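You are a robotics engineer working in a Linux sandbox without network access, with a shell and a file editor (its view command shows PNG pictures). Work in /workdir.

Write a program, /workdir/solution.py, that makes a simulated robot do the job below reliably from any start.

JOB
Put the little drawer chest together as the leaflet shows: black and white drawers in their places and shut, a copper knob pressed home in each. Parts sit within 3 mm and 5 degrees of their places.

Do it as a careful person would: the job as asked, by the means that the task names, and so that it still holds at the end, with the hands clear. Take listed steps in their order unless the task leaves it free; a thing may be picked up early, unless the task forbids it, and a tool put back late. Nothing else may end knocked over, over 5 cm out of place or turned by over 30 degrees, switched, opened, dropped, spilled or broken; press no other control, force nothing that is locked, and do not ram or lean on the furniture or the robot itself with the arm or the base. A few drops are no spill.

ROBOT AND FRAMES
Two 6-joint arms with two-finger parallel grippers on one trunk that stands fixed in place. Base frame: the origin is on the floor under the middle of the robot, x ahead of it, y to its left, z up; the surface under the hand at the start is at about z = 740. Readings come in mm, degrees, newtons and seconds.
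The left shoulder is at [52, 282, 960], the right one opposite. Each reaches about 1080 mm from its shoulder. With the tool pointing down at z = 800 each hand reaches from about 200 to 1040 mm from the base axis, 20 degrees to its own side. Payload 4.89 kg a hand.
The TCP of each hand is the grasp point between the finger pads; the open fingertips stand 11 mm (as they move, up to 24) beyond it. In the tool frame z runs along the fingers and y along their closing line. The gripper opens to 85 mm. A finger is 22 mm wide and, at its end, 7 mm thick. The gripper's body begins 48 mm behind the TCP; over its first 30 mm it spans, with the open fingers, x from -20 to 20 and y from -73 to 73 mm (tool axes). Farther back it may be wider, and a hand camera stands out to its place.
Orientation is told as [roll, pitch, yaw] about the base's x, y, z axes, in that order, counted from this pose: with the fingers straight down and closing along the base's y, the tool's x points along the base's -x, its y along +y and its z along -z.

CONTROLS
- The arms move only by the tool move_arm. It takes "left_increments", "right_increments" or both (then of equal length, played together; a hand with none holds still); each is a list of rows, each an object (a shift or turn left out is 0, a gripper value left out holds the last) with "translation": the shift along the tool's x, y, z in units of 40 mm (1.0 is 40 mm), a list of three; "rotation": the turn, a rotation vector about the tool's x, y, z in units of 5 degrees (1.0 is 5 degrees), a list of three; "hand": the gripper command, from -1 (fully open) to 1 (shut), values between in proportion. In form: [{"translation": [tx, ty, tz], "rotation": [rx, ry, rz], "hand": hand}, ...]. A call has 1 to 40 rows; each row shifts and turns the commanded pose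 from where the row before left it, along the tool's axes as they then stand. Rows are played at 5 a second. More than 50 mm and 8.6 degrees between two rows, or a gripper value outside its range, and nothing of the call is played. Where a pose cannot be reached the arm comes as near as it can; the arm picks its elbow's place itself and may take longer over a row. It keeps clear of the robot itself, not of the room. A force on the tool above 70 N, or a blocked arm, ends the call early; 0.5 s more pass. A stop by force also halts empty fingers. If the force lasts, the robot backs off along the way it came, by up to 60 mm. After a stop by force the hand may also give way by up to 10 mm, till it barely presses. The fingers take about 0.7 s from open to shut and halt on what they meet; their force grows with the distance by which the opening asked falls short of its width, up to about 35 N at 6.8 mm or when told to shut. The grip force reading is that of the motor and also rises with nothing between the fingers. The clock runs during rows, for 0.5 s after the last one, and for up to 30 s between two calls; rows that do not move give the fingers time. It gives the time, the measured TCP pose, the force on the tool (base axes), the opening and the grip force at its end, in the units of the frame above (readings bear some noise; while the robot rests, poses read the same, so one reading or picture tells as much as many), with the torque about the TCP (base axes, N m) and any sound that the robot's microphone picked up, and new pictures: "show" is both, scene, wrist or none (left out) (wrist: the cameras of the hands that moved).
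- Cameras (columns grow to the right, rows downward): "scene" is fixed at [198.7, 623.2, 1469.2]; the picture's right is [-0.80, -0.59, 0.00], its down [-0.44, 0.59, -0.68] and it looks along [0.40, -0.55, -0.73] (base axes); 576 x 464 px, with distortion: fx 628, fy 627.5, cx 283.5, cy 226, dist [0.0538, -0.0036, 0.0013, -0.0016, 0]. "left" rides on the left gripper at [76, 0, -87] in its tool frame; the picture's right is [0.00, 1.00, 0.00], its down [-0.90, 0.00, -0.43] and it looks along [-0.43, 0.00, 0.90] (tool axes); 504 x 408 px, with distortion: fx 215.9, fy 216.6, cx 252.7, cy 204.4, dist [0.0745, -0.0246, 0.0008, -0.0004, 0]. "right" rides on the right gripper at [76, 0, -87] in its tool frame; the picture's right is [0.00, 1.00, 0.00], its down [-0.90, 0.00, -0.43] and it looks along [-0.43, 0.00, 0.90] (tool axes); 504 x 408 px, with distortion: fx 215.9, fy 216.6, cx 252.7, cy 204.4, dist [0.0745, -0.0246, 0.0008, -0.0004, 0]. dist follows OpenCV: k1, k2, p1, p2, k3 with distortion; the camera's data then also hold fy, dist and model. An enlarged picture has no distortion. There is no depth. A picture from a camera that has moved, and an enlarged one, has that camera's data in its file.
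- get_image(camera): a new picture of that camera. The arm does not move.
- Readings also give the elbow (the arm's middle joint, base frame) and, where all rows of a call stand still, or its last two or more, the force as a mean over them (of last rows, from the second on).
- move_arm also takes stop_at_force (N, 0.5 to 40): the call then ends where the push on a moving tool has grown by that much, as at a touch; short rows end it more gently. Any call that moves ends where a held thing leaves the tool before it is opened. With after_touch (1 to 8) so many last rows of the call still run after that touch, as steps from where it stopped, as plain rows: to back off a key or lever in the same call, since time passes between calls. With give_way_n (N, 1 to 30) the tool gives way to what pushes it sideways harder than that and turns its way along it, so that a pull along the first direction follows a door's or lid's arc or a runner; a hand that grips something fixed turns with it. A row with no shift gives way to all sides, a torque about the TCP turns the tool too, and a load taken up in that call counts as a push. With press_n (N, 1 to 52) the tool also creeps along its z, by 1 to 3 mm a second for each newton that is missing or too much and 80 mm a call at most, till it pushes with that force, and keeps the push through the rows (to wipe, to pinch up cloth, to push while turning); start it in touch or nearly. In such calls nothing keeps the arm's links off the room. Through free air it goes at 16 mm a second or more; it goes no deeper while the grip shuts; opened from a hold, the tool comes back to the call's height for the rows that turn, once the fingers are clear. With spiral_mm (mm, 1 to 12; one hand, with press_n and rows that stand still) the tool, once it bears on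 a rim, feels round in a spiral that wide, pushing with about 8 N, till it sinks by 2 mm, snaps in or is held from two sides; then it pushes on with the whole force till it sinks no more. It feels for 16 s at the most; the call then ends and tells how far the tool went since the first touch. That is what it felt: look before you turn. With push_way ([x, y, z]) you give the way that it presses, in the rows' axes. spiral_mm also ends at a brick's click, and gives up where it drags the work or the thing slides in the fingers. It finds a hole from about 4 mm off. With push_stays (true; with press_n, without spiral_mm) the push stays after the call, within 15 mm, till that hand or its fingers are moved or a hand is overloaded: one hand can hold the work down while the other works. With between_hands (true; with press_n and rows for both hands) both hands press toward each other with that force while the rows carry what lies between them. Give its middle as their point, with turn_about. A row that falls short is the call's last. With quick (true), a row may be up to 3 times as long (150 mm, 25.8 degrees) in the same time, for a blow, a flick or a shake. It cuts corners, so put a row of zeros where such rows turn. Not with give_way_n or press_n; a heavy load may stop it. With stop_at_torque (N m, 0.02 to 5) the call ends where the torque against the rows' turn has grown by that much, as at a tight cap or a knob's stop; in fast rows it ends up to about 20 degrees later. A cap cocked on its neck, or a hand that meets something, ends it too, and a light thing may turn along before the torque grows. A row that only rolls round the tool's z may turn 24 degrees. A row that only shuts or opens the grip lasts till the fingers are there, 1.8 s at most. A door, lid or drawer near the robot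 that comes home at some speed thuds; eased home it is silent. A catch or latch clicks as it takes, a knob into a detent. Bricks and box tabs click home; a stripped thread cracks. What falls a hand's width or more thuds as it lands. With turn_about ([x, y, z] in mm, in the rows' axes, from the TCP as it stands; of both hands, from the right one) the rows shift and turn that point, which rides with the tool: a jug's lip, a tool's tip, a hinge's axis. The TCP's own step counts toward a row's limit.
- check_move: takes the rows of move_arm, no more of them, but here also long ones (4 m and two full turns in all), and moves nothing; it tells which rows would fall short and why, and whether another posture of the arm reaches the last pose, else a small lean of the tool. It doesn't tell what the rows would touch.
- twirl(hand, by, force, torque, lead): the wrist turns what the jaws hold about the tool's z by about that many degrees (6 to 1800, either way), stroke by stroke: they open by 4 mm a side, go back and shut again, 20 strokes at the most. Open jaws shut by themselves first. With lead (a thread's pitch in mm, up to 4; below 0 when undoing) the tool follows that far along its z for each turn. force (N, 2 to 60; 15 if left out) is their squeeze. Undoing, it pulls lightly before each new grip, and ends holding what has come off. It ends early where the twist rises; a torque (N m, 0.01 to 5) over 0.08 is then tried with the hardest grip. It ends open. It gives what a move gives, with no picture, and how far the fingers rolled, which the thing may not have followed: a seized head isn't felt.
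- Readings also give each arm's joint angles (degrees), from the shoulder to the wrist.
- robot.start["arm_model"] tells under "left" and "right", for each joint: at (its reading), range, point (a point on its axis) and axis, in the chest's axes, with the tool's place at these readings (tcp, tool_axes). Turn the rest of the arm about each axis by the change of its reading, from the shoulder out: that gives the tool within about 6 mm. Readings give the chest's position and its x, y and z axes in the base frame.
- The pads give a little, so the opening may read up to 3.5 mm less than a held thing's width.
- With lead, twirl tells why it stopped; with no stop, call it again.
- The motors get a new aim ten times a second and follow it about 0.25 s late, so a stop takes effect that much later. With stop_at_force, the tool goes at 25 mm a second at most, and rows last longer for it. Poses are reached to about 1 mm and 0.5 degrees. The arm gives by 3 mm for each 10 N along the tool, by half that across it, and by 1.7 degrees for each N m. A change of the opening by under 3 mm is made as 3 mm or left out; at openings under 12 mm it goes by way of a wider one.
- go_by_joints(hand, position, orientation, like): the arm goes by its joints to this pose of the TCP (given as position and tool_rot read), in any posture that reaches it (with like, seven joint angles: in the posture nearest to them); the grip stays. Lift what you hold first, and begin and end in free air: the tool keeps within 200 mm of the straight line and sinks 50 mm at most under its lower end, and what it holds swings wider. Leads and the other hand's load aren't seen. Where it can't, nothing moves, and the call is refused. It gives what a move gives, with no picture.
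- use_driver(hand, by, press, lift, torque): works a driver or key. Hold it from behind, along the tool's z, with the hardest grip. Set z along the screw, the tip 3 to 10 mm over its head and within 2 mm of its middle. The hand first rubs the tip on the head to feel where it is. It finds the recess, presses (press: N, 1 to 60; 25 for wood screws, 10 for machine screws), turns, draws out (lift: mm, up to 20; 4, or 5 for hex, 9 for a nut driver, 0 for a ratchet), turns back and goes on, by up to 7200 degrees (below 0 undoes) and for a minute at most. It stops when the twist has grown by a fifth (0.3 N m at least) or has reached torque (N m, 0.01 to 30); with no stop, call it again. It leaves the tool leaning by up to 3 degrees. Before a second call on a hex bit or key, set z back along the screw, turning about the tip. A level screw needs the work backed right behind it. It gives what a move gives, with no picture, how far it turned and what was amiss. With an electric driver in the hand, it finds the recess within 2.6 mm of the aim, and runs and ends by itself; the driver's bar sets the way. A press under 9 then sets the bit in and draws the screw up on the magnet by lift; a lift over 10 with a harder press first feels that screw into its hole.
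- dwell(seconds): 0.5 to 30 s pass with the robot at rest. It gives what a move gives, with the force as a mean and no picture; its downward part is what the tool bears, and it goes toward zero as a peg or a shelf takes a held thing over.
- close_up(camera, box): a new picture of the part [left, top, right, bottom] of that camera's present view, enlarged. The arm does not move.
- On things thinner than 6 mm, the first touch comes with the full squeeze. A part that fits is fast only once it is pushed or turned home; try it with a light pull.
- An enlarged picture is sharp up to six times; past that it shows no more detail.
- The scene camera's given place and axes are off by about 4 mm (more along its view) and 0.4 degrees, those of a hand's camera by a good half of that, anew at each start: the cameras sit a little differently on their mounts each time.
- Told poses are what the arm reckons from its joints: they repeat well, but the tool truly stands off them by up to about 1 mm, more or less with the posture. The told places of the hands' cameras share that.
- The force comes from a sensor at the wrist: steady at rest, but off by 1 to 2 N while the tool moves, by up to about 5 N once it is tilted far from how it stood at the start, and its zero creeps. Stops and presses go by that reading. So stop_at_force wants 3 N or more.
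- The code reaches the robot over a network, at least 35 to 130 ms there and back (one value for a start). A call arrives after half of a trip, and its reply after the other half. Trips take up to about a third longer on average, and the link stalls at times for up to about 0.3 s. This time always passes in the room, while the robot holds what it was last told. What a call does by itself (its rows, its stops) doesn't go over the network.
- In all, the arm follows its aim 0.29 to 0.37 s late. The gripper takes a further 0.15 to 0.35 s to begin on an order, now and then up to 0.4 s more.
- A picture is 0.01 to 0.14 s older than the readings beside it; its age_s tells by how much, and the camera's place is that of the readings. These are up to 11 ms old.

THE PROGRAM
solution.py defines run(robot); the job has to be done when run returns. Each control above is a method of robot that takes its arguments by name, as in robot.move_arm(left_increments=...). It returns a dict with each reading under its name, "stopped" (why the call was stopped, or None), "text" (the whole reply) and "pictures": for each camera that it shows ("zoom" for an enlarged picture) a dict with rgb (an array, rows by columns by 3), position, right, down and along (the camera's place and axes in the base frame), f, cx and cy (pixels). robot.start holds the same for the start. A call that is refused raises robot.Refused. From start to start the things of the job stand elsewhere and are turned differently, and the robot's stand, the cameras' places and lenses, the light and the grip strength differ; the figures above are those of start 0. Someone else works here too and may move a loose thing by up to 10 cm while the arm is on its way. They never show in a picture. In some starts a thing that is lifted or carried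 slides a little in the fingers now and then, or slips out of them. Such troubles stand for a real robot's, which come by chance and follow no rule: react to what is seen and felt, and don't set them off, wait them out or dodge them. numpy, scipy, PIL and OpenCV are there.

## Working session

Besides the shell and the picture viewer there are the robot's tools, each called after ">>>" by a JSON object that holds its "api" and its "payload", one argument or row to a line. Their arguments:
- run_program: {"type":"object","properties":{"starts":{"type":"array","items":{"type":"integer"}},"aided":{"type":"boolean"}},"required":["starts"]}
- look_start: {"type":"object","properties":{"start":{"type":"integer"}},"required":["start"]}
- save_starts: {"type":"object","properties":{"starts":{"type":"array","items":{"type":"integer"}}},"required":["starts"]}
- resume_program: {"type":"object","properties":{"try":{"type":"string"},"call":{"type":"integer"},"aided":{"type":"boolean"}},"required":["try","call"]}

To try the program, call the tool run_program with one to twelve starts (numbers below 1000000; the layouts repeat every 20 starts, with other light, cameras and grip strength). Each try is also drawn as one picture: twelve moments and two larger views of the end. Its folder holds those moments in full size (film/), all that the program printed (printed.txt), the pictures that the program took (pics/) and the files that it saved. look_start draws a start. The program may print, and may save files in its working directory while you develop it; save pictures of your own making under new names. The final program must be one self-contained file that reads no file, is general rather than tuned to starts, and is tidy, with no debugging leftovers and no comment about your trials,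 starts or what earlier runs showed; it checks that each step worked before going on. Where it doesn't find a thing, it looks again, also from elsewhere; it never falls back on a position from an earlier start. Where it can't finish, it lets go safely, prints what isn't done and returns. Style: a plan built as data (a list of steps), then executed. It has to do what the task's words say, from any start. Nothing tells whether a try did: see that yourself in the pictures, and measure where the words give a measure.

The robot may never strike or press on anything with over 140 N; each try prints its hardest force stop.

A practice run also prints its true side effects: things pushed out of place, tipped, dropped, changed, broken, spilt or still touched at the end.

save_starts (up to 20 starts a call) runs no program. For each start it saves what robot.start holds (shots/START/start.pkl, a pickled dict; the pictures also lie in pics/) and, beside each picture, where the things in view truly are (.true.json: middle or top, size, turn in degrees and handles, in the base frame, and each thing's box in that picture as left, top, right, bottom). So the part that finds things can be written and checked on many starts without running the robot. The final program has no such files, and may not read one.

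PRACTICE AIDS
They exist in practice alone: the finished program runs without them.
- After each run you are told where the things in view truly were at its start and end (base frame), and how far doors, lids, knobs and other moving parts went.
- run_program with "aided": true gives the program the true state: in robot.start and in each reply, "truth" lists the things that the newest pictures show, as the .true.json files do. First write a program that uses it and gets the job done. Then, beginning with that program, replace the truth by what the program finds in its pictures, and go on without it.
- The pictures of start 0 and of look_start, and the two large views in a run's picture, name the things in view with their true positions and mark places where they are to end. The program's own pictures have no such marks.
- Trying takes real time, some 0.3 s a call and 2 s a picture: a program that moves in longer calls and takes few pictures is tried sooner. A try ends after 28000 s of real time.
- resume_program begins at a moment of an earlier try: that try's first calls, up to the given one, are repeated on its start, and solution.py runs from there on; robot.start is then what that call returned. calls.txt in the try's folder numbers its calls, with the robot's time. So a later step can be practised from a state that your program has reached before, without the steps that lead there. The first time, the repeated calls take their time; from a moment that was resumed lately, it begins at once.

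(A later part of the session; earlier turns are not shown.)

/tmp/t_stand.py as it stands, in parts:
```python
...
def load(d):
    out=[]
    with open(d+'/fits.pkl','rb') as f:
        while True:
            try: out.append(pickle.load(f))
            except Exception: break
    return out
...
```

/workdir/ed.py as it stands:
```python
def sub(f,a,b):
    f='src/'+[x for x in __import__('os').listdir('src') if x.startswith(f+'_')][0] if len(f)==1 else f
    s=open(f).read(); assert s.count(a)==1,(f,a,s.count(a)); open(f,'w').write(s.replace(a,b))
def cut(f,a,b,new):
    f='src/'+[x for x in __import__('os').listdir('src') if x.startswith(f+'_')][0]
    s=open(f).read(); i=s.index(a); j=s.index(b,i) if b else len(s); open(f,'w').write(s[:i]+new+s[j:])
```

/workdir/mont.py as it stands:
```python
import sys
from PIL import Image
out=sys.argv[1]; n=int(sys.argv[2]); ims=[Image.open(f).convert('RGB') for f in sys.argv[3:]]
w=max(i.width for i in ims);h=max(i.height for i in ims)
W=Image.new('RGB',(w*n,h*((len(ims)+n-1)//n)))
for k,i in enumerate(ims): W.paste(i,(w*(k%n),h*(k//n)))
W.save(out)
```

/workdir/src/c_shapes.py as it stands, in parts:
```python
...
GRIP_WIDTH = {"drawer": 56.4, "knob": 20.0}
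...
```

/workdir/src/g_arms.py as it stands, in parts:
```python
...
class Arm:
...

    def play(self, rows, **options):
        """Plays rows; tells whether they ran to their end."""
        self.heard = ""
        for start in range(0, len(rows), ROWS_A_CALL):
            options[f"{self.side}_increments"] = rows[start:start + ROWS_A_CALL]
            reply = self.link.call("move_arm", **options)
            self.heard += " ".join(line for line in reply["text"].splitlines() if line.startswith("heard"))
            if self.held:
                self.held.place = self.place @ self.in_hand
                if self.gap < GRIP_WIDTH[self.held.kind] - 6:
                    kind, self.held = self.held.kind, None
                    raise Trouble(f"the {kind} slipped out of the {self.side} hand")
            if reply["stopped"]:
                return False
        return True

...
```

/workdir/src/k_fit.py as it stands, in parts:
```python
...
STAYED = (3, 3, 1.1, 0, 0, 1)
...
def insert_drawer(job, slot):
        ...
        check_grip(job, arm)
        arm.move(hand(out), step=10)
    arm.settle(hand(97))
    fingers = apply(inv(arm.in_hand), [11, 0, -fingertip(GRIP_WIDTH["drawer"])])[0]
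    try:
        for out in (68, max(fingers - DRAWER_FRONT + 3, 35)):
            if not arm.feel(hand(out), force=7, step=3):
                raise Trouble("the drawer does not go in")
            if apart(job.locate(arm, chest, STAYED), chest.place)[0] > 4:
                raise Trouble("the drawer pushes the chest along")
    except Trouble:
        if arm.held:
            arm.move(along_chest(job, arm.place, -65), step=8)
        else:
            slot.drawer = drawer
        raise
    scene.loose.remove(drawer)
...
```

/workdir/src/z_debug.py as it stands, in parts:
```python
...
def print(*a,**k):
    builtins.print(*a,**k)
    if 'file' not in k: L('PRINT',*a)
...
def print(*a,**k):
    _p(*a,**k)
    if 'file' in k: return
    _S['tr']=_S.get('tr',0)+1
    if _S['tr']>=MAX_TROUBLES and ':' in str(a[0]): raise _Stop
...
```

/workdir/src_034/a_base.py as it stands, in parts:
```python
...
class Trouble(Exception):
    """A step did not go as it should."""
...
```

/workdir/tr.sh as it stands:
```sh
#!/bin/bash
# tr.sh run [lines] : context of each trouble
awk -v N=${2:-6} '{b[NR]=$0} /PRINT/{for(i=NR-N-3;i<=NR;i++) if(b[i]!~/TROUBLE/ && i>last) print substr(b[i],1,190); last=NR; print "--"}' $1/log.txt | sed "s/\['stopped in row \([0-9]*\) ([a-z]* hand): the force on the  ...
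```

>>> {"api": "run_program", "payload": {
  "starts": [84,85,86,90,92,93,94,95,96,88,89,81]
}}

```text
start 84: the program ran to its end; ended at 821 s after 439 calls; force stops 0; side effects: none; picture: runs/040_start84/film.png
truly, at the start (base frame, mm): chest frame middle [746.0, 135.0, 798.0], turned 96.0 degrees; black mini drawer middle [664.0, 290.0, 762.0], turned -99.0 degrees; white mini drawer middle [537.0, 136.0, 762.0], turned -73.0 degrees; white mini drawer middle [505.0, -30.0, 762.0], turned -58.0 degrees; black mini drawer middle [500.0, -142.0, 762.0], turned -108.0 degrees; copper knob middle [654.0, -220.0, 750.0], turned -50.0 degrees; copper knob middle [660.0, -139.0, 750.0], turned -38.0 degrees; copper knob middle [613.0, -304.0, 750.0], turned -153.0 degrees; copper knob middle [597.0, -86.0, 750.0], turned -8.0 degrees; knob block middle [740.0, -200.0, 748.0], turned -90.0 degrees; steel ball middle [752.0, -501.0, 762.0], turned 90.0 degrees; steel ball middle [798.0, -501.0, 762.0], turned 90.0 degrees; drawer chest leaflet middle [935.0, -3.0, 873.0], turned -88.0 degrees
truly, at the end (base frame, mm): chest frame middle [655.0, 128.0, 798.0], turned -92.0 degrees; black mini drawer middle [650.0, 159.0, 782.0], turned -91.0 degrees; white mini drawer middle [649.0, 98.0, 782.0], turned -92.0 degrees; white mini drawer middle [651.0, 159.0, 828.0], turned -92.0 degrees; black mini drawer middle [649.0, 96.0, 828.0], turned -92.0 degrees; copper knob middle [598.0, 160.0, 827.0], turned 107.0 degrees; copper knob middle [596.0, 99.0, 781.0], turned 101.0 degrees; copper knob middle [596.0, 98.0, 827.0], turned 103.0 degrees; copper knob middle [597.0, 160.0, 781.0], turned 108.0 degrees; ball cage middle [610.0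, -560.0, 752.0], turned -80.0 degrees
solution.py:921: UserWarning: Gimbal lock detected. Setting third angle to zero since it is not possible to uniquely determine all angles.
  on_head, rival = job.best_fit(view, thing, [guess @ ON_HEAD], (1, 10, 10, 0, 0, 0))
stand the chest facing the robot: the drawer is not where it was expected
The chest is put together.

start 85: the program ran to its end; ended at 1208 s after 592 calls; force stops 0; side effects: none; picture: runs/040_start85/film.png
truly, at the start (base frame, mm): chest frame middle [608.0, 144.0, 798.0], turned -6.0 degrees; black mini drawer middle [628.0, 473.0, 762.0], turned -53.0 degrees; white mini drawer middle [605.0, 346.0, 762.0], turned -111.0 degrees; white mini drawer middle [618.0, 18.0, 762.0], turned -98.0 degrees; black mini drawer middle [648.0, -113.0, 762.0], turned -115.0 degrees; copper knob middle [720.0, 236.0, 750.0], turned -158.0 degrees; copper knob middle [741.0, 97.0, 750.0], turned 100.0 degrees; copper knob middle [836.0, -203.0, 750.0], turned 128.0 degrees; copper knob middle [535.0, -2.0, 750.0], turned -120.0 degrees; steel ball middle [752.0, -351.0, 762.0], turned 90.0 degrees; knob block middle [740.0, -50.0, 748.0], turned -90.0 degrees; steel ball middle [798.0, -351.0, 762.0], turned 90.0 degrees; steel ball middle [752.0, -397.0, 762.0], turned 90.0 degrees; ball cage middle [610.0, -410.0, 752.0], turned -80.0 degrees; steel ball middle [798.0, -397.0, 762.0], turned 90.0 degrees; steel ball middle [752.0, -443.0, 762.0], turned 90.0 degrees
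truly, at the end (base frame, mm): chest frame middle [620.0, 151.0, 798.0], turned -91.0 degrees; black mini drawer middle [615.0, 120.0, 828.0], turned -91.0 degrees; white mini drawer middle [616.0, 181.0, 828.0], turned -91.0 degrees; white mini drawer middle [615.0, 119.0, 782.0], turned -91.0 degrees; black mini drawer middle [615.0, 182.0, 782.0], turned -90.0 degrees; copper knob middle [562.0, 121.0, 827.0], turned 90.0 degrees; copper knob middle [562.0, 120.0, 781.0], turned 114.0 degrees; copper knob middle [563.0, 182.0, 827.0], turned 91.0 degrees; turntable base middle [620.0, -660.0, 778.0], turned -90.0 degrees
solution.py:921: UserWarning: Gimbal lock detected. Setting third angle to zero since it is not possible to uniquely determine all angles.
  on_head, rival = job.best_fit(view, thing, [guess @ ON_HEAD], (1, 10, 10, 0, 0, 0))
put in the bottom right drawer: the drawer pushes the chest along
put in the top right drawer: the drawer is not where it was expected
The chest is put together.

start 86: the program ran to its end; ended at 978 s after 517 calls; force stops 0; side effects: none; picture: runs/040_start86/film.png
truly, at the start (base frame, mm): chest frame middle [459.0, -32.0, 798.0], turned 88.0 degrees; black mini drawer middle [521.0, 291.0, 762.0], turned -102.0 degrees; white mini drawer middle [625.0, 10.0, 762.0], turned -57.0 degrees; white mini drawer middle [451.0, -168.0, 762.0], turned -72.0 degrees; black mini drawer middle [511.0, -273.0, 762.0], turned -90.0 degrees; copper knob middle [549.0, -380.0, 750.0], turned 130.0 degrees; copper knob middle [745.0, -338.0, 750.0], turned 30.0 degrees; copper knob middle [738.0, -243.0, 750.0], turned 99.0 degrees; copper knob middle [756.0, -155.0, 750.0], turned 145.0 degrees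; steel ball middle [702.0, -551.0, 762.0], turned 90.0 degrees; steel ball middle [702.0, -597.0, 762.0], turned 90.0 degrees; steel ball middle [748.0, -551.0, 762.0], turned 90.0 degrees; ball cage middle [560.0, -610.0, 752.0], turned -80.0 degrees; steel ball middle [748.0, -597.0, 762.0], turned 90.0 degrees; steel ball middle [702.0, -643.0, 762.0], turned 90.0 degrees; ball board middle [725.0, -620.0, 746.0], turned -90.0 degrees
truly, at the end (base frame, mm): chest frame middle [517.0, 112.0, 798.0], turned -89.0 degrees; black mini drawer middle [511.0, 143.0, 782.0], turned -89.0 degrees; white mini drawer middle [512.0, 80.0, 782.0], turned -89.0 degrees; white mini drawer middle [511.0, 143.0, 828.0], turned -89.0 degrees; black mini drawer middle [513.0, 81.0, 828.0], turned -89.0 degrees; copper knob middle [460.0, 79.0, 781.0], turned 100.0 degrees; copper knob middle [459.0, 141.0, 827.0], turned 92.0 degrees; copper knob middle [458.0, 141.0, 781.0], turned 95.0 degrees; copper knob middle [460.0, 80.0, 827.0], turned -90.0 degrees; ball cage middle [560.0, -610.0, 752.0], turned -80.0 degrees
solution.py:921: UserWarning: Gimbal lock detected. Setting third angle to zero since it is not possible to uniquely determine all angles.
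  on_head, rival = job.best_fit(view, thing, [guess @ ON_HEAD], (1, 10, 10, 0, 0, 0))
put in the top left knob: the knob slipped out of the right hand
The chest is put together.

start 90: the program ran to its end; ended at 1255 s after 634 calls; force stops 0; side effects: none; picture: runs/040_start90/film.png
truly, at the start (base frame, mm): chest frame middle [684.0, 148.0, 798.0], turned -179.0 degrees; black mini drawer middle [610.0, 327.0, 762.0], turned -102.0 degrees; white mini drawer middle [490.0, 194.0, 762.0], turned -85.0 degrees; white mini drawer middle [482.0, -33.0, 762.0], turned -105.0 degrees; black mini drawer middle [577.0, -221.0, 762.0], turned -74.0 degrees; copper knob middle [342.0, -44.0, 750.0], turned 122.0 degrees; copper knob middle [664.0, -52.0, 750.0], turned -106.0 degrees; copper knob middle [731.0, 55.0, 750.0], turned -34.0 degrees; copper knob middle [754.0, -135.0, 750.0], turned -70.0 degrees; knob block middle [690.0, -200.0, 748.0], turned -90.0 degrees
truly, at the end (base frame, mm): chest frame middle [656.0, 153.0, 798.0], turned -92.0 degrees; black mini drawer middle [652.0, 185.0, 782.0], turned -92.0 degrees; white mini drawer middle [650.0, 123.0, 782.0], turned -92.0 degrees; white mini drawer middle [653.0, 185.0, 828.0], turned -92.0 degrees; black mini drawer middle [651.0, 123.0, 828.0], turned -92.0 degrees; copper knob middle [600.0, 187.0, 781.0], turned 89.0 degrees; copper knob middle [598.0, 124.0, 827.0], turned -93.0 degrees; copper knob middle [600.0, 187.0, 827.0], turned 89.0 degrees; copper knob middle [597.0, 124.0, 781.0], turned 88.0 degrees; ball cage middle [560.0, -560.0, 752.0], turned -80.0 degrees
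solution.py:921: UserWarning: Gimbal lock detected. Setting third angle to zero since it is not possible to uniquely determine all angles.
  on_head, rival = job.best_fit(view, thing, [guess @ ON_HEAD], (1, 10, 10, 0, 0, 0))
put in the bottom left knob: the knob slipped out of the right hand
solution.py:1582: UserWarning: Gimbal lock detected. Setting third angle to zero since it is not possible to uniquely determine all angles.
  step.action(job)
put in the bottom right knob: the knob slipped out of the right hand
put in the top left knob: the knob slipped out of the left hand
The chest is put together.

start 92: the program ran to its end; ended at 823 s after 440 calls; force stops 0; side effects: none; picture: runs/040_start92/film.png
truly, at the start (base frame, mm): chest frame middle [604.0, 79.0, 798.0], turned -29.0 degrees; black mini drawer middle [668.0, 358.0, 762.0], turned -68.0 degrees; white mini drawer middle [602.0, 208.0, 762.0], turned -89.0 degrees; white mini drawer middle [588.0, -70.0, 762.0], turned -77.0 degrees; black mini drawer middle [419.0, -96.0, 762.0], turned -60.0 degrees; copper knob middle [611.0, -172.0, 750.0], turned -117.0 degrees; copper knob middle [718.0, 98.0, 750.0], turned -101.0 degrees; copper knob middle [728.0, -277.0, 750.0], turned -59.0 degrees; copper knob middle [520.0, -190.0, 750.0], turned -141.0 degrees; knob block middle [690.0, -150.0, 748.0], turned -90.0 degrees; drawer chest leaflet middle [864.0, 11.0, 873.0], turned -89.0 degrees
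truly, at the end (base frame, mm): chest frame middle [614.0, 72.0, 798.0], turned -88.0 degrees; black mini drawer middle [610.0, 40.0, 828.0], turned -89.0 degrees; white mini drawer middle [609.0, 102.0, 828.0], turned -88.0 degrees; white mini drawer middle [610.0, 40.0, 782.0], turned -88.0 degrees; black mini drawer middle [608.0, 103.0, 782.0], turned -88.0 degrees; copper knob middle [557.0, 39.0, 781.0], turned -124.0 degrees; copper knob middle [558.0, 39.0, 827.0], turned 93.0 degrees; copper knob middle [556.0, 101.0, 827.0], turned 136.0 degrees; copper knob middle [555.0, 102.0, 781.0], turned 119.0 degrees; ball cage middle [560.0, -510.0, 752.0], turned -80.0 degrees; turntable base middle [570.0, -760.0, 778.0], turned -90.0 degrees
solution.py:921: UserWarning: Gimbal lock detected. Setting third angle to zero since it is not possible to uniquely determine all angles.
  on_head, rival = job.best_fit(view, thing, [guess @ ON_HEAD], (1, 10, 10, 0, 0, 0))
The chest is put together.

start 93: the program ran to its end; ended at 906 s after 472 calls; force stops 0; side effects: none; picture: runs/040_start93/film.png
truly, at the start (base frame, mm): chest frame middle [624.0, 99.0, 798.0], turned -165.0 degrees; black mini drawer middle [489.0, 388.0, 762.0], turned -120.0 degrees; white mini drawer middle [554.0, 267.0, 762.0], turned -83.0 degrees; white mini drawer middle [587.0, -65.0, 762.0], turned -114.0 degrees; black mini drawer middle [506.0, -181.0, 762.0], turned -84.0 degrees; copper knob middle [754.0, -152.0, 750.0], turned -88.0 degrees; copper knob middle [611.0, -206.0, 750.0], turned -130.0 degrees; copper knob middle [749.0, -19.0, 750.0], turned 130.0 degrees; copper knob middle [715.0, -273.0, 750.0], turned 163.0 degrees; knob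 block middle [690.0, -150.0, 748.0], turned -90.0 degrees; steel ball middle [702.0, -451.0, 762.0], turned 90.0 degrees
truly, at the end (base frame, mm): chest frame middle [638.0, 93.0, 798.0], turned -91.0 degrees; black mini drawer middle [633.0, 61.0, 828.0], turned -91.0 degrees; white mini drawer middle [634.0, 124.0, 828.0], turned -91.0 degrees; white mini drawer middle [633.0, 62.0, 782.0], turned -91.0 degrees; black mini drawer middle [634.0, 124.0, 782.0], turned -91.0 degrees; copper knob middle [580.0, 63.0, 781.0], turned 127.0 degrees; copper knob middle [581.0, 125.0, 781.0], turned 94.0 degrees; copper knob middle [580.0, 62.0, 827.0], turned 91.0 degrees; copper knob middle [581.0, 125.0, 827.0], turned 155.0 degrees; ball cage middle [560.0, -510.0, 752.0], turned -80.0 degrees; turntable base middle [570.0, -760.0, 778.0], turned -90.0 degrees
solution.py:921: UserWarning: Gimbal lock detected. Setting third angle to zero since it is not possible to uniquely determine all angles.
  on_head, rival = job.best_fit(view, thing, [guess @ ON_HEAD], (1, 10, 10, 0, 0, 0))
put in the top left drawer: the drawer is not where it was expected
The chest is put together.

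start 94: the program ran to its end; ended at 1061 s after 535 calls; force stops 0; side effects: none; picture: runs/040_start94/film.png
truly, at the start (base frame, mm): chest frame middle [681.0, 118.0, 798.0], turned 72.0 degrees; black mini drawer middle [527.0, 429.0, 762.0], turned -72.0 degrees; white mini drawer middle [469.0, 178.0, 762.0], turned -121.0 degrees; white mini drawer middle [545.0, -6.0, 762.0], turned -88.0 degrees; black mini drawer middle [502.0, -141.0, 762.0], turned -119.0 degrees; copper knob middle [788.0, 46.0, 750.0], turned -75.0 degrees; copper knob middle [678.0, -64.0, 750.0], turned -166.0 degrees; copper knob middle [831.0, -163.0, 750.0], turned 163.0 degrees; copper knob middle [512.0, -225.0, 750.0], turned -116.0 degrees; steel ball middle [752.0, -401.0, 762.0], turned 90.0 degrees; ball cage middle [610.0, -460.0, 752.0], turned -80.0 degrees; steel ball middle [752.0, -447.0, 762.0], turned 90.0 degrees; steel ball middle [798.0, -401.0, 762.0], turned 90.0 degrees; steel ball middle [798.0, -447.0, 762.0], turned 90.0 degrees; steel ball middle [752.0, -493.0, 762.0], turned 90.0 degrees; drawer chest leaflet middle [939.0, 140.0, 873.0], turned -90.0 degrees
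truly, at the end (base frame, mm): chest frame middle [657.0, 110.0, 798.0], turned -89.0 degrees; black mini drawer middle [652.0, 79.0, 828.0], turned -89.0 degrees; white mini drawer middle [652.0, 140.0, 828.0], turned -89.0 degrees; white mini drawer middle [652.0, 79.0, 782.0], turned -89.0 degrees; black mini drawer middle [651.0, 140.0, 782.0], turned -89.0 degrees; copper knob middle [599.0, 78.0, 781.0], turned 94.0 degrees; copper knob middle [600.0, 79.0, 827.0], turned -91.0 degrees; turntable base middle [620.0, -710.0, 778.0], turned -90.0 degrees; ball cage middle [610.0, -460.0, 752.0], turned -80.0 degrees
solution.py:921: UserWarning: Gimbal lock detected. Setting third angle to zero since it is not possible to uniquely determine all angles.
  on_head, rival = job.best_fit(view, thing, [guess @ ON_HEAD], (1, 10, 10, 0, 0, 0))
put in the top right drawer: the drawer is not where it was expected
The chest is put together.

start 95: the program ran to its end; ended at 1418 s after 746 calls; force stops 0; side effects: none; picture: runs/040_start95/film.png
truly, at the start (base frame, mm): chest frame middle [530.0, 153.0, 798.0], turned 3.0 degrees; black mini drawer middle [661.0, 500.0, 762.0], turned -96.0 degrees; white mini drawer middle [542.0, 355.0, 762.0], turned -61.0 degrees; white mini drawer middle [559.0, 11.0, 762.0], turned -94.0 degrees; black mini drawer middle [542.0, -100.0, 762.0], turned -101.0 degrees; copper knob middle [635.0, -65.0, 750.0], turned -50.0 degrees; copper knob middle [703.0, 278.0, 750.0], turned 87.0 degrees; copper knob middle [675.0, 199.0, 750.0], turned -32.0 degrees; copper knob middle [778.0, 79.0, 750.0], turned -158.0 degrees; knob block middle [740.0, -50.0, 748.0], turned -90.0 degrees
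truly, at the end (base frame, mm): chest frame middle [536.0, 149.0, 798.0], turned -88.0 degrees; black mini drawer middle [532.0, 118.0, 828.0], turned -88.0 degrees; white mini drawer middle [531.0, 117.0, 782.0], turned -88.0 degrees; white mini drawer middle [530.0, 180.0, 828.0], turned -88.0 degrees; black mini drawer middle [530.0, 180.0, 782.0], turned -88.0 degrees; copper knob middle [478.0, 116.0, 781.0], turned 76.0 degrees; copper knob middle [478.0, 178.0, 827.0], turned 91.0 degrees; copper knob middle [477.0, 178.0, 781.0], turned 92.0 degrees; copper knob middle [480.0, 116.0, 827.0], turned 94.0 degrees; turntable base middle [620.0, -660.0, 778.0], turned -90.0 degrees
solution.py:921: UserWarning: Gimbal lock detected. Setting third angle to zero since it is not possible to uniquely determine all angles.
  on_head, rival = job.best_fit(view, thing, [guess @ ON_HEAD], (1, 10, 10, 0, 0, 0))
put in the top right drawer: the drawer is not where it was expected
put in the top right drawer: the drawer has slid in the fingers
put in the bottom left knob: the left arm was stopped: stopped in row 18 (right hand): the held thing left the tool; the commanded pose is now the measured one
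put down what is held: the knob slipped out of the right hand
put in the top left knob: the knob slipped out of the right hand
The chest is put together.

start 96: the program ran to its end; ended at 1010 s after 520 calls; force stops 0; side effects: none; picture: runs/040_start96/film.png
truly, at the start (base frame, mm): chest frame middle [684.0, 211.0, 798.0], turned -81.0 degrees; black mini drawer middle [675.0, 376.0, 762.0], turned -112.0 degrees; white mini drawer middle [550.0, 235.0, 762.0], turned -119.0 degrees; white mini drawer middle [573.0, -96.0, 762.0], turned -96.0 degrees; black mini drawer middle [545.0, -211.0, 762.0], turned -112.0 degrees; copper knob middle [410.0, -34.0, 750.0], turned -169.0 degrees; copper knob middle [536.0, 18.0, 750.0], turned 166.0 degrees; copper knob middle [643.0, 8.0, 750.0], turned -57.0 degrees; copper knob middle [574.0, 85.0, 750.0], turned -81.0 degrees; knob block middle [690.0, -150.0, 748.0], turned -90.0 degrees; drawer chest leaflet middle [880.0, 64.0, 873.0], turned -86.0 degrees
truly, at the end (base frame, mm): chest frame middle [637.0, 191.0, 798.0], turned -90.0 degrees; black mini drawer middle [632.0, 160.0, 828.0], turned -90.0 degrees; white mini drawer middle [632.0, 159.0, 782.0], turned -90.0 degrees; white mini drawer middle [632.0, 221.0, 828.0], turned -90.0 degrees; black mini drawer middle [631.0, 221.0, 782.0], turned -90.0 degrees; copper knob middle [579.0, 159.0, 781.0], turned -90.0 degrees; copper knob middle [578.0, 221.0, 781.0], turned 114.0 degrees; copper knob middle [579.0, 160.0, 827.0], turned -91.0 degrees; copper knob middle [579.0, 221.0, 827.0], turned 89.0 degrees; ball cage middle [560.0, -510.0, 752.0], turned -80.0 degrees; turntable base middle [570.0, -760.0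, 778.0], turned -90.0 degrees
solution.py:921: UserWarning: Gimbal lock detected. Setting third angle to zero since it is not possible to uniquely determine all angles.
  on_head, rival = job.best_fit(view, thing, [guess @ ON_HEAD], (1, 10, 10, 0, 0, 0))
put in the bottom right knob: the knob is not where it was expected
The chest is put together.

start 88: the program ran to its end; ended at 993 s after 503 calls; force stops 0; side effects: none; picture: runs/040_start88/film.png
truly, at the start (base frame, mm): chest frame middle [530.0, 92.0, 798.0], turned 121.0 degrees; black mini drawer middle [717.0, 373.0, 762.0], turned -67.0 degrees; white mini drawer middle [601.0, 250.0, 762.0], turned -102.0 degrees; white mini drawer middle [675.0, -2.0, 762.0], turned -90.0 degrees; black mini drawer middle [610.0, -103.0, 762.0], turned -131.0 degrees; copper knob middle [784.0, 202.0, 750.0], turned -157.0 degrees; copper knob middle [657.0, 108.0, 750.0], turned 13.0 degrees; copper knob middle [778.0, 14.0, 750.0], turned -153.0 degrees; copper knob middle [624.0, -264.0, 750.0], turned 139.0 degrees; knob block middle [740.0, -150.0, 748.0], turned -90.0 degrees; steel ball middle [752.0, -451.0, 762.0], turned 90.0 degrees; ball cage middle [610.0, -510.0, 752.0], turned -80.0 degrees; steel ball middle [798.0, -451.0, 762.0], turned 90.0 degrees; steel ball middle [752.0, -497.0, 762.0], turned 90.0 degrees
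truly, at the end (base frame, mm): chest frame middle [556.0, 90.0, 798.0], turned -93.0 degrees; black mini drawer middle [550.0, 59.0, 828.0], turned -93.0 degrees; white mini drawer middle [550.0, 59.0, 782.0], turned -93.0 degrees; white mini drawer middle [553.0, 121.0, 828.0], turned -93.0 degrees; black mini drawer middle [553.0, 121.0, 782.0], turned -93.0 degrees; copper knob middle [497.0, 62.0, 827.0], turned -94.0 degrees; copper knob middle [497.0, 62.0, 781.0], turned 88.0 degrees; copper knob middle [500.0, 123.0, 827.0], turned 88.0 degrees; copper knob middle [500.0, 124.0, 781.0], turned 95.0 degrees; ball cage middle [610.0, -510.0, 752.0], turned -80.0 degrees
solution.py:921: UserWarning: Gimbal lock detected. Setting third angle to zero since it is not possible to uniquely determine all angles.
  on_head, rival = job.best_fit(view, thing, [guess @ ON_HEAD], (1, 10, 10, 0, 0, 0))
The chest is put together.

start 89: the program ran to its end; ended at 753 s after 416 calls; force stops 0; side effects: none; picture: runs/040_start89/film.png
truly, at the start (base frame, mm): chest frame middle [688.0, 121.0, 798.0], turned 91.0 degrees; black mini drawer middle [472.0, 312.0, 762.0], turned -74.0 degrees; white mini drawer middle [462.0, 158.0, 762.0], turned -72.0 degrees; white mini drawer middle [592.0, -152.0, 762.0], turned -89.0 degrees; black mini drawer middle [466.0, -164.0, 762.0], turned -84.0 degrees; copper knob middle [552.0, 29.0, 750.0], turned -58.0 degrees; copper knob middle [751.0, -62.0, 750.0], turned -38.0 degrees; copper knob middle [639.0, -22.0, 750.0], turned -174.0 degrees; copper knob middle [466.0, -52.0, 750.0], turned 107.0 degrees; knob block middle [690.0, -200.0, 748.0], turned -90.0 degrees
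truly, at the end (base frame, mm): chest frame middle [659.0, 154.0, 798.0], turned -92.0 degrees; black mini drawer middle [655.0, 186.0, 782.0], turned -92.0 degrees; white mini drawer middle [653.0, 123.0, 782.0], turned -92.0 degrees; white mini drawer middle [655.0, 185.0, 828.0], turned -92.0 degrees; black mini drawer middle [654.0, 124.0, 828.0], turned -92.0 degrees; copper knob middle [600.0, 125.0, 781.0], turned 104.0 degrees; copper knob middle [601.0, 125.0, 827.0], turned -25.0 degrees; copper knob middle [602.0, 188.0, 781.0], turned 99.0 degrees; copper knob middle [603.0, 187.0, 827.0], turned 106.0 degrees; ball cage middle [560.0, -560.0, 752.0], turned -80.0 degrees
solution.py:921: UserWarning: Gimbal lock detected. Setting third angle to zero since it is not possible to uniquely determine all angles.
  on_head, rival = job.best_fit(view, thing, [guess @ ON_HEAD], (1, 10, 10, 0, 0, 0))
The chest is put together.

start 81: the program ran to its end; ended at 1242 s after 628 calls; force stops 0; side effects: none; picture: runs/040_start81/film.png
truly, at the start (base frame, mm): chest frame middle [554.0, 46.0, 798.0], turned 58.0 degrees; black mini drawer middle [438.0, 297.0, 762.0], turned -52.0 degrees; white mini drawer middle [609.0, 215.0, 762.0], turned -112.0 degrees; white mini drawer middle [525.0, -106.0, 762.0], turned -96.0 degrees; black mini drawer middle [474.0, -227.0, 762.0], turned -97.0 degrees; copper knob middle [747.0, 150.0, 750.0], turned 143.0 degrees; copper knob middle [543.0, -321.0, 750.0], turned -179.0 degrees; copper knob middle [715.0, -22.0, 750.0], turned -83.0 degrees; copper knob middle [748.0, -131.0, 750.0], turned -173.0 degrees; steel ball middle [702.0, -501.0, 762.0], turned 90.0 degrees; steel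 ball middle [748.0, -501.0, 762.0], turned 90.0 degrees; knob block middle [690.0, -200.0, 748.0], turned -90.0 degrees; steel ball middle [702.0, -547.0, 762.0], turned 90.0 degrees; steel ball middle [748.0, -547.0, 762.0], turned 90.0 degrees; ball cage middle [560.0, -560.0, 752.0], turned -80.0 degrees; steel ball middle [702.0, -593.0, 762.0], turned 90.0 degrees
truly, at the end (base frame, mm): chest frame middle [579.0, 51.0, 798.0], turned -89.0 degrees; black mini drawer middle [573.0, 81.0, 782.0], turned -89.0 degrees; white mini drawer middle [573.0, 82.0, 828.0], turned -89.0 degrees; white mini drawer middle [574.0, 20.0, 782.0], turned -89.0 degrees; black mini drawer middle [574.0, 20.0, 828.0], turned -89.0 degrees; copper knob middle [521.0, 20.0, 781.0], turned -90.0 degrees; copper knob middle [522.0, 19.0, 827.0], turned 91.0 degrees; copper knob middle [520.0, 81.0, 781.0], turned 102.0 degrees; copper knob middle [521.0, 81.0, 827.0], turned -90.0 degrees; ball cage middle [560.0, -560.0, 752.0], turned -80.0 degrees
solution.py:921: UserWarning: Gimbal lock detected. Setting third angle to zero since it is not possible to uniquely determine all angles.
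  on_head, rival = job.best_fit(view, thing, [guess @ ON_HEAD], (1, 10, 10, 0, 0, 0))
put in the bottom right drawer: the drawer has slid in the fingers
put in the top left drawer: the drawer has slid in the fingers
put in the top right drawer: the drawer has slid in the fingers
The chest is put together.
```

```bash
cd /workdir; for s in 85 94; do grep 'state' runs/040_start$s/log.txt | tail -1; done; python pushes.py 040 | tail -15 | cut -c1-200; for s in 85 94; do ls runs/040_start$s/f*_chest.jpg | tail -1; done; python mont.py v/m.png 2 $(for s in 85 94; do d=runs/040_start$s; ls $d/pics/*_zoom.png | sort -V | tail -5 | head -1; done); ./tr.sh runs/040_start85 14 | cut -c1-200 | head -40
```

```text
[591]   state [(0.9, 0.0, 1), (-0.2, -0.0, 1), (-0.9, -0.0, 1), (-0.5, 0.0, 1)]
[534]   state [(0.8, -0.0, 1), (0.2, -0.0, 1), (-0.6, -0.0, 1), (-0.5, -0.0, 1)]
040_start94
   bl i 286 z781.6 12(1|0.3) 20(1|0.3)* => pitch 0.3 yaw 0.9
   br i 347 z781.3 12(1|0.3) 21(4|0.3|e-4.2) 26(5|-0.2|e-7.1)* => pitch -0.5 yaw 0.1
   tl i 416 z826.8 12(3|0.2) 21(3|0.5|e0.6) 23(2|0.0|e5.8)* => pitch 0.6 yaw 0.7
   tr i 484 z826.5 12(3|0.4) 22(4|0.4|e8.0)* => pitch 0.2 yaw 0.5
040_start95
   bl i 455 z781.6 12(1|-0.1) 22(4|-0.1|e3.1) 27(2|-1.0|e5.6)* => pitch -0.6 yaw 1.5
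   br i 503 z781.4 13(1|0.3) 22(2|0.2|e0.9) 27(1|0.2|e0.8) => pitch 1.4 yaw 0.9
   tl i 610 z827.5 14(2|0.4) 22(3|0.3|e4.5) 26(1|0.6|e5.7)* => pitch -0.1 yaw 1.7
   tr i 675 z827.9 14(2|0.4) 23(3|0.7|e3.1) 28(3|0.3|e0.9)* => pitch -0.6 yaw 1.6
040_start96
   bl i 256 z781.1 12(0|0.1) 22(1|0.4|e0.8) 27(1|-0.3|e3.9)* => pitch -0.1 yaw 0.5
   br i 339 z781.4 13(1|0.0) 21(2|-0.2|e4.0)* => pitch -0.6 yaw 0.1
   tl i 404 z827.1 13(1|-0.1) 20(2|0.1|e3.0)* => pitch 0.7 yaw 0.4
   tr i 471 z827.3 11(-0|0.2) 22(2|0.3|e-1.4) 27(3|-0.1|e2.4)* => pitch 0.0 yaw 0.4
runs/040_start85/f0587_chest.jpg
runs/040_start94/f0530_chest.jpg
[102] fit drawer HELD 0.77 [617.1 19.2 752. 0.1 -0.5 -8. ] d [ 1.2 -0. 0.3 -0.5 0.4] 
[102] put_down right [630. -0.2 740. 0. 0. 0. ] t 209.3
[104] fit drawer HELD 0.77 [630.6 -0.3 752. -0.2 0.2 0.3] d [ 0.1 -0. -0. -0.1 -0. ] 
[106] mv r {'stop_at_force': 4} [657.4 0.7 773.1] [ 0.2 -25.2 179.4] F [-0.8 -0.8 0.2] T [11. -8. -5.] gap 57.0 STOP 6
[110] fit drawer 0.84 [629.1 0.1 740.3 -0. -0. -0.4] d [-1.4 -0.1 0.3 -0. -0.2] 
[110] insert_drawer bottom right t 221.1
[114] fit chest 0.84 [600.5 150.3 739.9 -0. -0. -0.1] d [ 0.1 0.4 -0.1 -0. 0.1] 
[114] pick_up right drawer[629. 0.] [-21.4 0. 32.1 0. -25. 0. ] t 232.0
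[118] fit drawer 0.84 [629.7 0.4 740.4 -0. -0. -0.3] d [ 0.6 0.3 0.4 -0. 0.2] 
[120] mv r {'stop_at_force': 7} [608.1 0.8 772. ] [ 0.1 -25.2 0. ] F [-0.4 0.6 0.7] T [-7. -1. -1.] gap 67.3 []
[121] fit drawer 0.75 [629.6 0.3 740.3 0. -0. -0.3] d [-0.1 -0. 0.3 -0. -0. ] 
[124] fit drawer HELD 0.75 [629.7 0.9 751.8 0. 0. -0.2] d [ 0. 0.1 -0.1 -0. -0.2] 
[126] fit drawer HELD 0.83 [484. 119.7 760.9 0.1 0.1 -0.1] d [ 0.2 0. 0.1 -0.1 -0. ] 
[128] fit drawer HELD 0.83 [491.9 119.4 760.4 0. 0.2 -0.2] d [-0. -0. -0. -0. -0.] 
[130] mv r {'stop_at_force': 7} [505.7 120.1 792.1] [ -0.4 -25. 0.3] F [0.1 0.9 0.1] T [-12. 1. -6.] gap 57.0 []
[131] fit chest 0.74 [604.4 151.4 738.6 -0. -0. -0.8] d [ 3.9 1.1 -1.3 -0. -0.6] 
[132] PRINT put in the bottom right drawer: the drawer pushes the chest along
--
[258] fit chest 0.81 [605.3 151.2 739.6 -0. -0. 1. ] d [ 2.2 0.4 -0.4 -0. 0.2] 
[259] mv r {'stop_at_force': 7} [530.1 180.8 838.2] [ 0.1 -25.1 0.9] F [-1.3 1.1 4.5] T [-37. -8. -16.] gap 56.2 []
[260] fit chest 0.68 [602.9 152.9 740.3 -0. 0. 1.8] d [-0.2 2.1 0.3 0. 1.1] 
[262] shut_drawer top left t 527.1
[265] fit chest 0.86 [605. 151. 739.9 -0. 0. 0. ] d [ 1.9 0.2 -0.1 0. -0.7] 
[266] fit drawer 0.86 [551.4 180.7 806.5 -0.1 -2.7 0.9] d 
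[270] mv r {'stop_at_force': 8} [533.7 181.4 854. ] [ 0. -28.3 0.2] F [-0.9 1.1 0.2] T [-11. 4. -5.] gap 0.0 []
[274] fit chest 0.84 [605.7 150.7 740.1 -0. -0. 0.2] d [ 0.7 -0.3 0.1 -0. 0.1] 
[275] fit drawer 0.87 [601.5 181.1 806.1 0. -0.1 0.1] d [16.4 -0.6 0. -0.1 -0.1] 
[275] state [(-0.5, None, 0), (-0.0, None, 0), (-0.4, None, 0)]
[275] insert_drawer top right t 546.6
[275] relocate t 546.6
[275] pick_up left drawer[630. 473.] [-13. 0. 34. 0. 0. 0.] t 546.6
[280] fit drawer -0.03 [643.2 467.7 743.1 0. 0. 22.5] d [ 7.1 -11.8 3.1 0. -14.4] 
[280] PRINT put in the top right drawer: the drawer is not where it was expected
--
[564] fit chest 0.91 [617.4 150.5 739.4 0. -0. -0.8] d [ 1.6 0.4 -0.6 -0. -0.2] 
[565] mv l {'stop_at_force': 7} [692.2 117.3 841.7] [ 0. 15. -0.9] F [ 0.7 0.9 -0.4] T [-10. 10. 4.] gap 40.3 []
[568] fit knob HELD 0.73 [536.4 120.9 827.6 0.1 0.1 -1.2] d [-0. -0.1 0. 0.1 -0.3] 
[570] mv r {'stop_at_force': 5} [539. 121.7 844.9] [ 0.1 -20.1 -0.1] F [-0.7 0.6 -0.6] T [-7. -6. -5.] gap 19.6 STOP 9
[571] mv r {'press_n': 14} [544.3 121.8 845. ] [ 0.1 -19.6 0. ] F [-11.8 -0.1 2. ] T [-7. 5. -5.] gap 19.6 []
[572] mv r {'press_n': 23} [549.4 122.5 845.5] [ 0.1 -19.1 0.1] F [-21.6 0. 2.1] T [-16. 29. -9.] gap 19.6 []
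```

View /workdir/v/m.png

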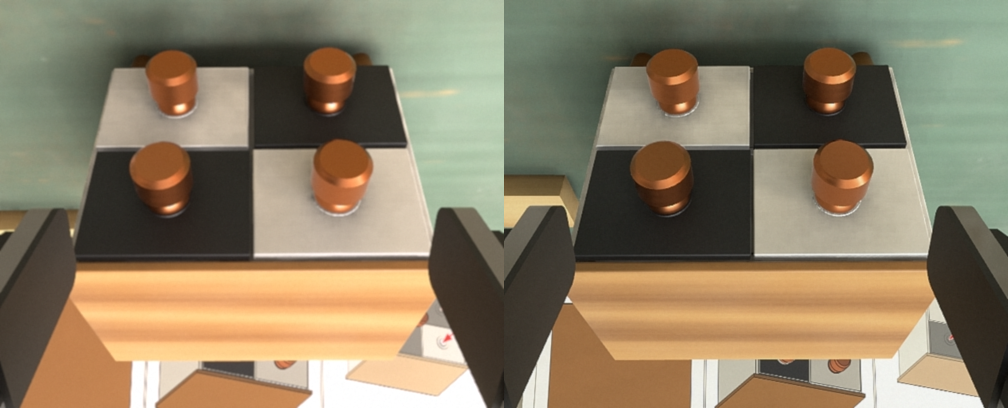

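```bash
cd /workdir && n=$(grep -n 'left arm was stopped' runs/040_start95/log.txt | head -1 | cut -d: -f1); sed -n "$((n-9)),$((n+22))p" runs/040_start95/log.txt | tr -s ' ' | cut -c1-210; echo ======; grep -n 'lay_knob_down\|PRINT' runs/040_start90/log.txt | cut -c1-120; n=$(grep -n 'lay_knob_down' runs/040_start90/log.txt | head -1 | cut -d: -f1); sed -n "$((n-3)),$((n+8))p" runs/040_start90/log.txt | tr -s ' ' | cut -c1-210
```

```text
[383] fit drawer 0.84 [521.2 177.6 760.1 -0.1 0.6 1.3] d 
[383] pick_up right knob[673. 199.] [-16. 0. 18.7 0. -20. 0. ] t 705.2
[387] fit knob 0.83 [674.6 199.3 749.7 0. -0. -31.7] d [ 0.9 1.2 -0.3 -0. -0. ] 
[389] mv r {'stop_at_force': 7} [661.8 207.3 768. ] [ 0.3 -20.2 -32.1] F [ 0.8 -1.8 1. ] T [24. 14. 5.] gap 29.7 []
[390] fit knob 0.88 [674.5 199.6 749.9 0. -0. -31.6] d [-0.2 0.2 -0.1 -0. 0.1] 
[393] fit knob HELD 0.80 [674.3 199.7 762.4 0.3 -0.1 -31.7] d [-0.1 0.1 0.1 -0.1 0.2] 
[395] fit knob HELD 0.75 [423.4 174.5 782.6 -0.2 0.2 1.4] d [-0.2 0. 0.2 -0.3 0.2] 
[395] place_backstop bottom left t 729.1
[398] mv l {} [ 604.2 180. 1010.7] [ 0.3 15.5 1.7] F [ 0.5 0. -1. ] T [-5. 14. 2.] gap 40.5 ['stopped in row 18 (right hand): the held thing left the tool; the commanded pose is now the measured one']
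[398] TROUBLE in place_backstop the left arm was stopped: stopped in row 18 (right hand): the held thing left the tool; the commanded pose is now the measured one
[398] TROUBLE in insert_knob the left arm was stopped: stopped in row 18 (right hand): the held thing left the tool; the commanded pose is now the measured one
[398] PRINT put in the bottom left knob: the left arm was stopped: stopped in row 18 (right hand): the held thing left the tool; the commanded pose is now the measured one
[398] empty_hands t 736.5
[399] fit knob HELD 0.00 [423. 174.7 782.7 0.1 -0.2 1.9] d [ 0. 0. 0. 0. -0.] 
[400] mv r {'stop_at_force': 4} [407.2 174.9 766.3] [ 0.1 -20. 1.4] F [ 0.1 -1.3 0.4] T [14. 2. 6.] gap 0.0 ["stopped in row 20 (right hand): the force on the tool changed by as much as was asked; the commanded
[400] TROUBLE in empty_hands the knob slipped out of the right hand
[400] PRINT put down what is held: the knob slipped out of the right hand
[400] lift_hands t 741.3
[407] survey t 761.9
[410] fit knob 0.69 [397.7 191.1 749.8 0. -0. 32.1] d 
[410] fit knob 0.33 [390.5 187.7 755.5 0. -90. 0. ] d [-0. -0.8 3.2 0. 0. ] 
[411] fit knob 0.66 [701.4 277.3 749.9 0. -0. 85.9] d 
[411] fit knob 0.38 [698.3 271.7 755.5 0. -90. 0. ] d [-0. -0.2 2.1 0. -0. ] 
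[412] fit knob 0.14 [732.6 -6.6 750.1 -0. 0. 98.6] d 
[412] fit knob 0.04 [729.7 4.9 755.5 0. -90. 0. ] d [ 0. 6.1 -12.6 0. 0. ] 
[415] fit knob 0.70 [ 776.8 78.7 749.9 -0. 0. -157.3] d 
[415] fit knob 0.28 [781.5 82.9 755.5 0. -90. 0. ] d [-0. 3.5 -2.3 -0. -0. ] 
[418] fit chest 0.34 [844.6 99.3 739.2 0. 0. 179.1] d 
[419] fit block 0.95 [739. -50.7 740.1 0. -0. -89.9] d 
[420] fit knob 0.05 [514.2 84.1 750. -0. -0. 97.2] d 
[420] fit knob -0.00 [518.2 99.7 755.5 0. -90. 0. ] d [0. 0. 0. 0. 0.] 
[421] fit knob 0.18 [553.6 84.2 750. -0. 0. 91.5] d 
======
136:[241] PRINT put in the bottom left knob: the knob slipped out of the right hand
155:[274] lay_knob_down t 496.3
213:[385] PRINT put in the bottom right knob: the knob slipped out of the right hand
261:[472] PRINT put in the top left knob: the knob slipped out of the left hand
349:[634] PRINT The chest is put together.
[271] scene [('knob', '', [507.0, 186.0, 0.0]), ('knob', '', [666.0, -52.0, -106.0]), ('knob', '', [733.0, 54.0, -34.0]), ('knob', '', [757.0, -136.0, -70.0]), ('block', '', [690.0, -199.0, 90.0]), ('chest', ''
[271] find_front t 484.7
[274] fit chest 0.88 [646.3 150.5 741. -0. -0. -1.3] d [-0.9 0.1 1. -0. 0.1] 
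[274] lay_knob_down t 496.3
[278] mv l {'stop_at_force': 7} [529.2 198.3 789. ] [ 0. -0.1 -60.1] F [0.1 0.3 0.4] T [-2. 1. 1.] gap 0.0 []
[279] mv l {'stop_at_force': 7} [491.4 176.5 789.5] [ 0. -0.1 -60.1] F [ 0.5 0.3 -0.1] T [-4. 7. 0.] gap 0.0 []
[280] survey t 515.5
[285] fit chest 0.81 [645.7 150.9 741.5 0. 0. 178.7] d 
[286] fit knob 0.08 [576. 600.9 750. -0. 0. 17. ] d 
[286] fit knob -0.01 [563. 612.1 755.5 -0. -90. 0. ] d [-0. 6.5 6.4 0. -0. ] 
[287] fit knob 0.76 [ 481.2 134.1 749.9 0. -0. -149. ] d 
[287] fit knob 0.43 [488.8 141.3 755.5 0. -90. 0. ] d [-0. 6.5 -5.9 0. -0. ] 
```

```bash
cd /workdir && grep -h "fit chest" runs/040_start*/log.txt runs/038_start*/log.txt | wc -l; python - <<'EOF'
import glob,pickle,numpy as np
from numpy.linalg import norm
# spread of STAYED chest fits, and the lowest accepted matches for each kind of measurement
import collections
S=collections.defaultdict(list); D=[]
for d in sorted(glob.glob('/workdir/runs/04[0]_start*')+glob.glob('/workdir/runs/038_start*')):
    if d.endswith('038_start76'): continue
    with open(d+'/fits.pkl','rb') as f:
        while True:
            try: r=pickle.load(f)
            except Exception: break
            key=(r['kind'],r['held'],tuple(r['span']))
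            S[key].append(r['m'])
            if tuple(r['span'])==(3,3,1.1,0,0,1): D.append((round(norm(r['place'][:3,3]-r['guesses'][0][:3,3]),1),d[-7:],r['n']))
for k,v in S.items(): print(k,len(v),np.round(np.percentile(v,[0,2,10,50]),2))
print(sorted(D)[-12:],len(D))
EOF
```

```text
1114
('drawer', False, (9, 9, 2, 0, 0, 7)) 140 [0.21 0.3  0.74 0.84]
('knob', False, (10, 10, 1, 0, 0, 18)) 265 [0.02 0.09 0.13 0.71]
('chest', False, (9, 9, 2, 0, 0, 7)) 62 [0.31 0.34 0.36 0.91]
('block', False, (9, 9, 2, 0, 0, 7)) 82 [0.2  0.23 0.35 0.92]
('chest', False, (8, 8, 3, 0, 0, 8)) 807 [0.67 0.76 0.8  0.85]
('knob', False, (8, 8, 3, 0, 0, 8)) 361 [-0.    0.71  0.75  0.83]
('knob', True, (1.5, 1.1, 4, 0, 6, 1)) 388 [0.   0.47 0.62 0.73]
('drawer', False, (8, 8, 3, 0, 0, 8)) 325 [-0.03  0.38  0.79  0.86]
('drawer', True, (5, 1.1, 7, 0.7, 10, 0.7)) 381 [0.3  0.69 0.72 0.81]
('chest', False, (3, 3, 1.1, 0, 0, 1)) 185 [0.54 0.7  0.74 0.82]
('drawer', False, (5, 1.1, 1.1, 0.3, 0.7, 0.7)) 289 [0.73 0.75 0.79 0.85]
('knob', False, (3, 1.1, 1.1, 0, 2, 2)) 186 [0.69 0.72 0.75 0.8 ]
('knob', False, (1, 10, 10, 0, 0, 0)) 152 [-0.03 -0.01  0.04  0.33]
[(np.float64(2.0), 'start89', 174), (np.float64(2.0), 'start92', 111), (np.float64(2.1), 'start85', 260), (np.float64(2.3), 'start69', 203), (np.float64(2.3), 'start85', 258), (np.float64(2.5), 'start69', 205), (np.float64(2.5), 'start85', 357), (np.float64(2.5), 'start86', 132), (np.float64(2.7), 'start85', 355), (np.float64(2.7), 'start86', 228), (np.float64(3.8), 'start79', 136), (np.float64(4.2), 'start85', 131)] 185
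```

```bash
cd /workdir && cat runs/03[1348]_start*/printed.txt runs/040_start*/printed.txt runs/026_start*/printed.txt | grep -v Warning | sed 's/^[^:]*: //' | cut -c1-70 | sort | uniq -c | sort -rn | head -24; grep -h "fit drawer HELD" runs/03[48]_start*/log.txt runs/040_start*/log.txt | tr -d '[]' | tr -s ' ' | awk '{dz=$(NF-2); if (dz<-5) print $1,$5,"z",$8,"dz",dz,"dpitch",$(NF-1)}' | head -30
```

```text
     51 The chest is put together.
     21 the knob is not where it was expected
     18 the drawer is not where it was expected
     16 no hand can move the knob
     14 the knob slipped out of the right hand
     14 the drawer has slid in the fingers
     12   on_head, rival = job.best_fit(view, thing, [guess @ ON_HEAD], (1, 10
      6 not found: knob
      5 no free way for the right arm
      5 DEBUG STOP
      4 the drawer slipped out of the left hand
      3 the knob slipped out of the left hand
      2 the fingers do not come level with the drawer
      2 the drawer slipped out of the right hand
      2 shut the bottom left drawer; press the bottom left knob home; put in t
      1 the left arm was stopped: stopped in row 4 (left hand): the held thing
      1 the left arm was stopped: stopped in row 18 (right hand): the held thi
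      1 the knob has slid in the fingers
      1 the fingers met something above the knob
      1 the drawer pushes the chest along
      1 the chest is not where it was expected
      1 stand the chest facing the robot; put in the top right knob; press the
      1 press the top right knob home; check the whole chest
      1 no free way for the left arm
67 0.71 z 748.4 dz -13. dpitch -0.1
165 0.76 z 741.4 dz -12.1 dpitch -0.1
68 0.67 z 750.3 dz -10.3 dpitch -0.5
107 0.77 z 740.6 dz -11.4 dpitch -0.2
254 0.83 z 740.1 dz -12.6 dpitch -0.2
176 0.80 z 748.9 dz -11.9 dpitch 0.
234 0.78 z 749.1 dz -11.3 dpitch -0.2
204 0.71 z 796.1 dz -11.8 dpitch -0.2
265 0.87 z 740.6 dz -11.3 dpitch -0.1
202 0.85 z 740.9 dz -10.9 dpitch 0.4
226 0.83 z 741.8 dz -11.2 dpitch 0.7
134 0.60 z 748.6 dz -11.3 dpitch -0.6
195 0.66 z 749.1 dz -11.4 dpitch 1.
108 0.83 z 750.4 dz -11.1 dpitch 0.1
209 0.79 z 796.5 dz -11.7 dpitch -0.
306 0.75 z 796.4 dz -11.1 dpitch -0.3
51 0.33 z 741.4 dz -11.4 dpitch 3.8
52 0.30 z 745.6 dz -7.2 dpitch 0.9
296 0.76 z 794.8 dz -12.3 dpitch -0.1
```

```bash
cd /workdir && rm -rf src_040 && cp -r src src_040 && cat > /tmp/e41.py <<'EOF'
from ed import *
sub('g','''    def play(self, rows, **options):''','''    def follow_load(self):
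        """Keeps the held thing's place in step with the hand, and notices when it is gone."""
        if self.held:
            self.held.place = self.place @ self.in_hand
            if self.gap < GRIP_WIDTH[self.held.kind] - 6:
                kind, self.held = self.held.kind, None
                raise Trouble(f"the {kind} slipped out of the {self.side} hand")

    def play(self, rows, **options):''')
sub('g','''            if self.held:
                self.held.place = self.place @ self.in_hand
                if self.gap < GRIP_WIDTH[self.held.kind] - 6:
                    kind, self.held = self.held.kind, None
                    raise Trouble(f"the {kind} slipped out of the {self.side} hand")
            if reply''','''            self.follow_load()
            self.other.follow_load()
            if reply''')
sub('g','''        if self.held:
            self.held.place = self.place @ self.in_hand
        correction''','''        self.follow_load()
        correction''')
sub('k','chest.place)[0] > 4:','chest.place)[0] > 5:')
EOF
PYTHONPATH=. python /tmp/e41.py && diff -r src src_040 | head -50; grep -n "arm.held\|\.held" src/[g-l]_*.py | grep -v "self.held" | cut -c1-170
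```

```text
diff -r src/g_arms.py src_040/g_arms.py
129,136d128
<     def follow_load(self):
<         """Keeps the held thing's place in step with the hand, and notices when it is gone."""
<         if self.held:
<             self.held.place = self.place @ self.in_hand
<             if self.gap < GRIP_WIDTH[self.held.kind] - 6:
<                 kind, self.held = self.held.kind, None
<                 raise Trouble(f"the {kind} slipped out of the {self.side} hand")
< 
144,145c136,140
<             self.follow_load()
<             self.other.follow_load()
---
>             if self.held:
>                 self.held.place = self.place @ self.in_hand
>                 if self.gap < GRIP_WIDTH[self.held.kind] - 6:
>                     kind, self.held = self.held.kind, None
>                     raise Trouble(f"the {kind} slipped out of the {self.side} hand")
237c232,233
<         self.follow_load()
---
>         if self.held:
>             self.held.place = self.place @ self.in_hand
diff -r src/k_fit.py src_040/k_fit.py
109c109
<             if apart(job.locate(arm, chest, STAYED), chest.place)[0] > 5:
---
>             if apart(job.locate(arm, chest, STAYED), chest.place)[0] > 4:
src/i_carry.py:63:    arm.held, arm.in_hand = thing, inv(frame(x, 0, z, pitch=pitch, yaw=figures(hold)[5]))
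src/i_carry.py:70:    thing, view = arm.held, arm.look_at(arm.held)
src/i_carry.py:79:    kind = arm.held.kind
src/i_carry.py:103:    thing = arm.held
src/k_fit.py:112:        if arm.held:
src/k_fit.py:118:    arm.held, slot.drawer = None, drawer
src/k_fit.py:206:        if slot.pressed or not arm.held or -8 < stands_out(knob, slot.seat(scene.chest) @ KNOB_HOME) < 7.5:
src/k_fit.py:208:            arm.held, slot.knob = None, knob
src/k_fit.py:209:    if arm.held:
src/l_plan.py:6:        if arm.held:
src/l_plan.py:9:                spot = free_spot(job, arm, arm.held, inv(arm.in_hand), work_space(job.scene.chest.place))
src/l_plan.py:12:        if arm.held:
src/l_plan.py:44:    plan = [Step("put down what is held", empty_hands, lambda: not any(arm.held for arm in arms), tries=20),
```

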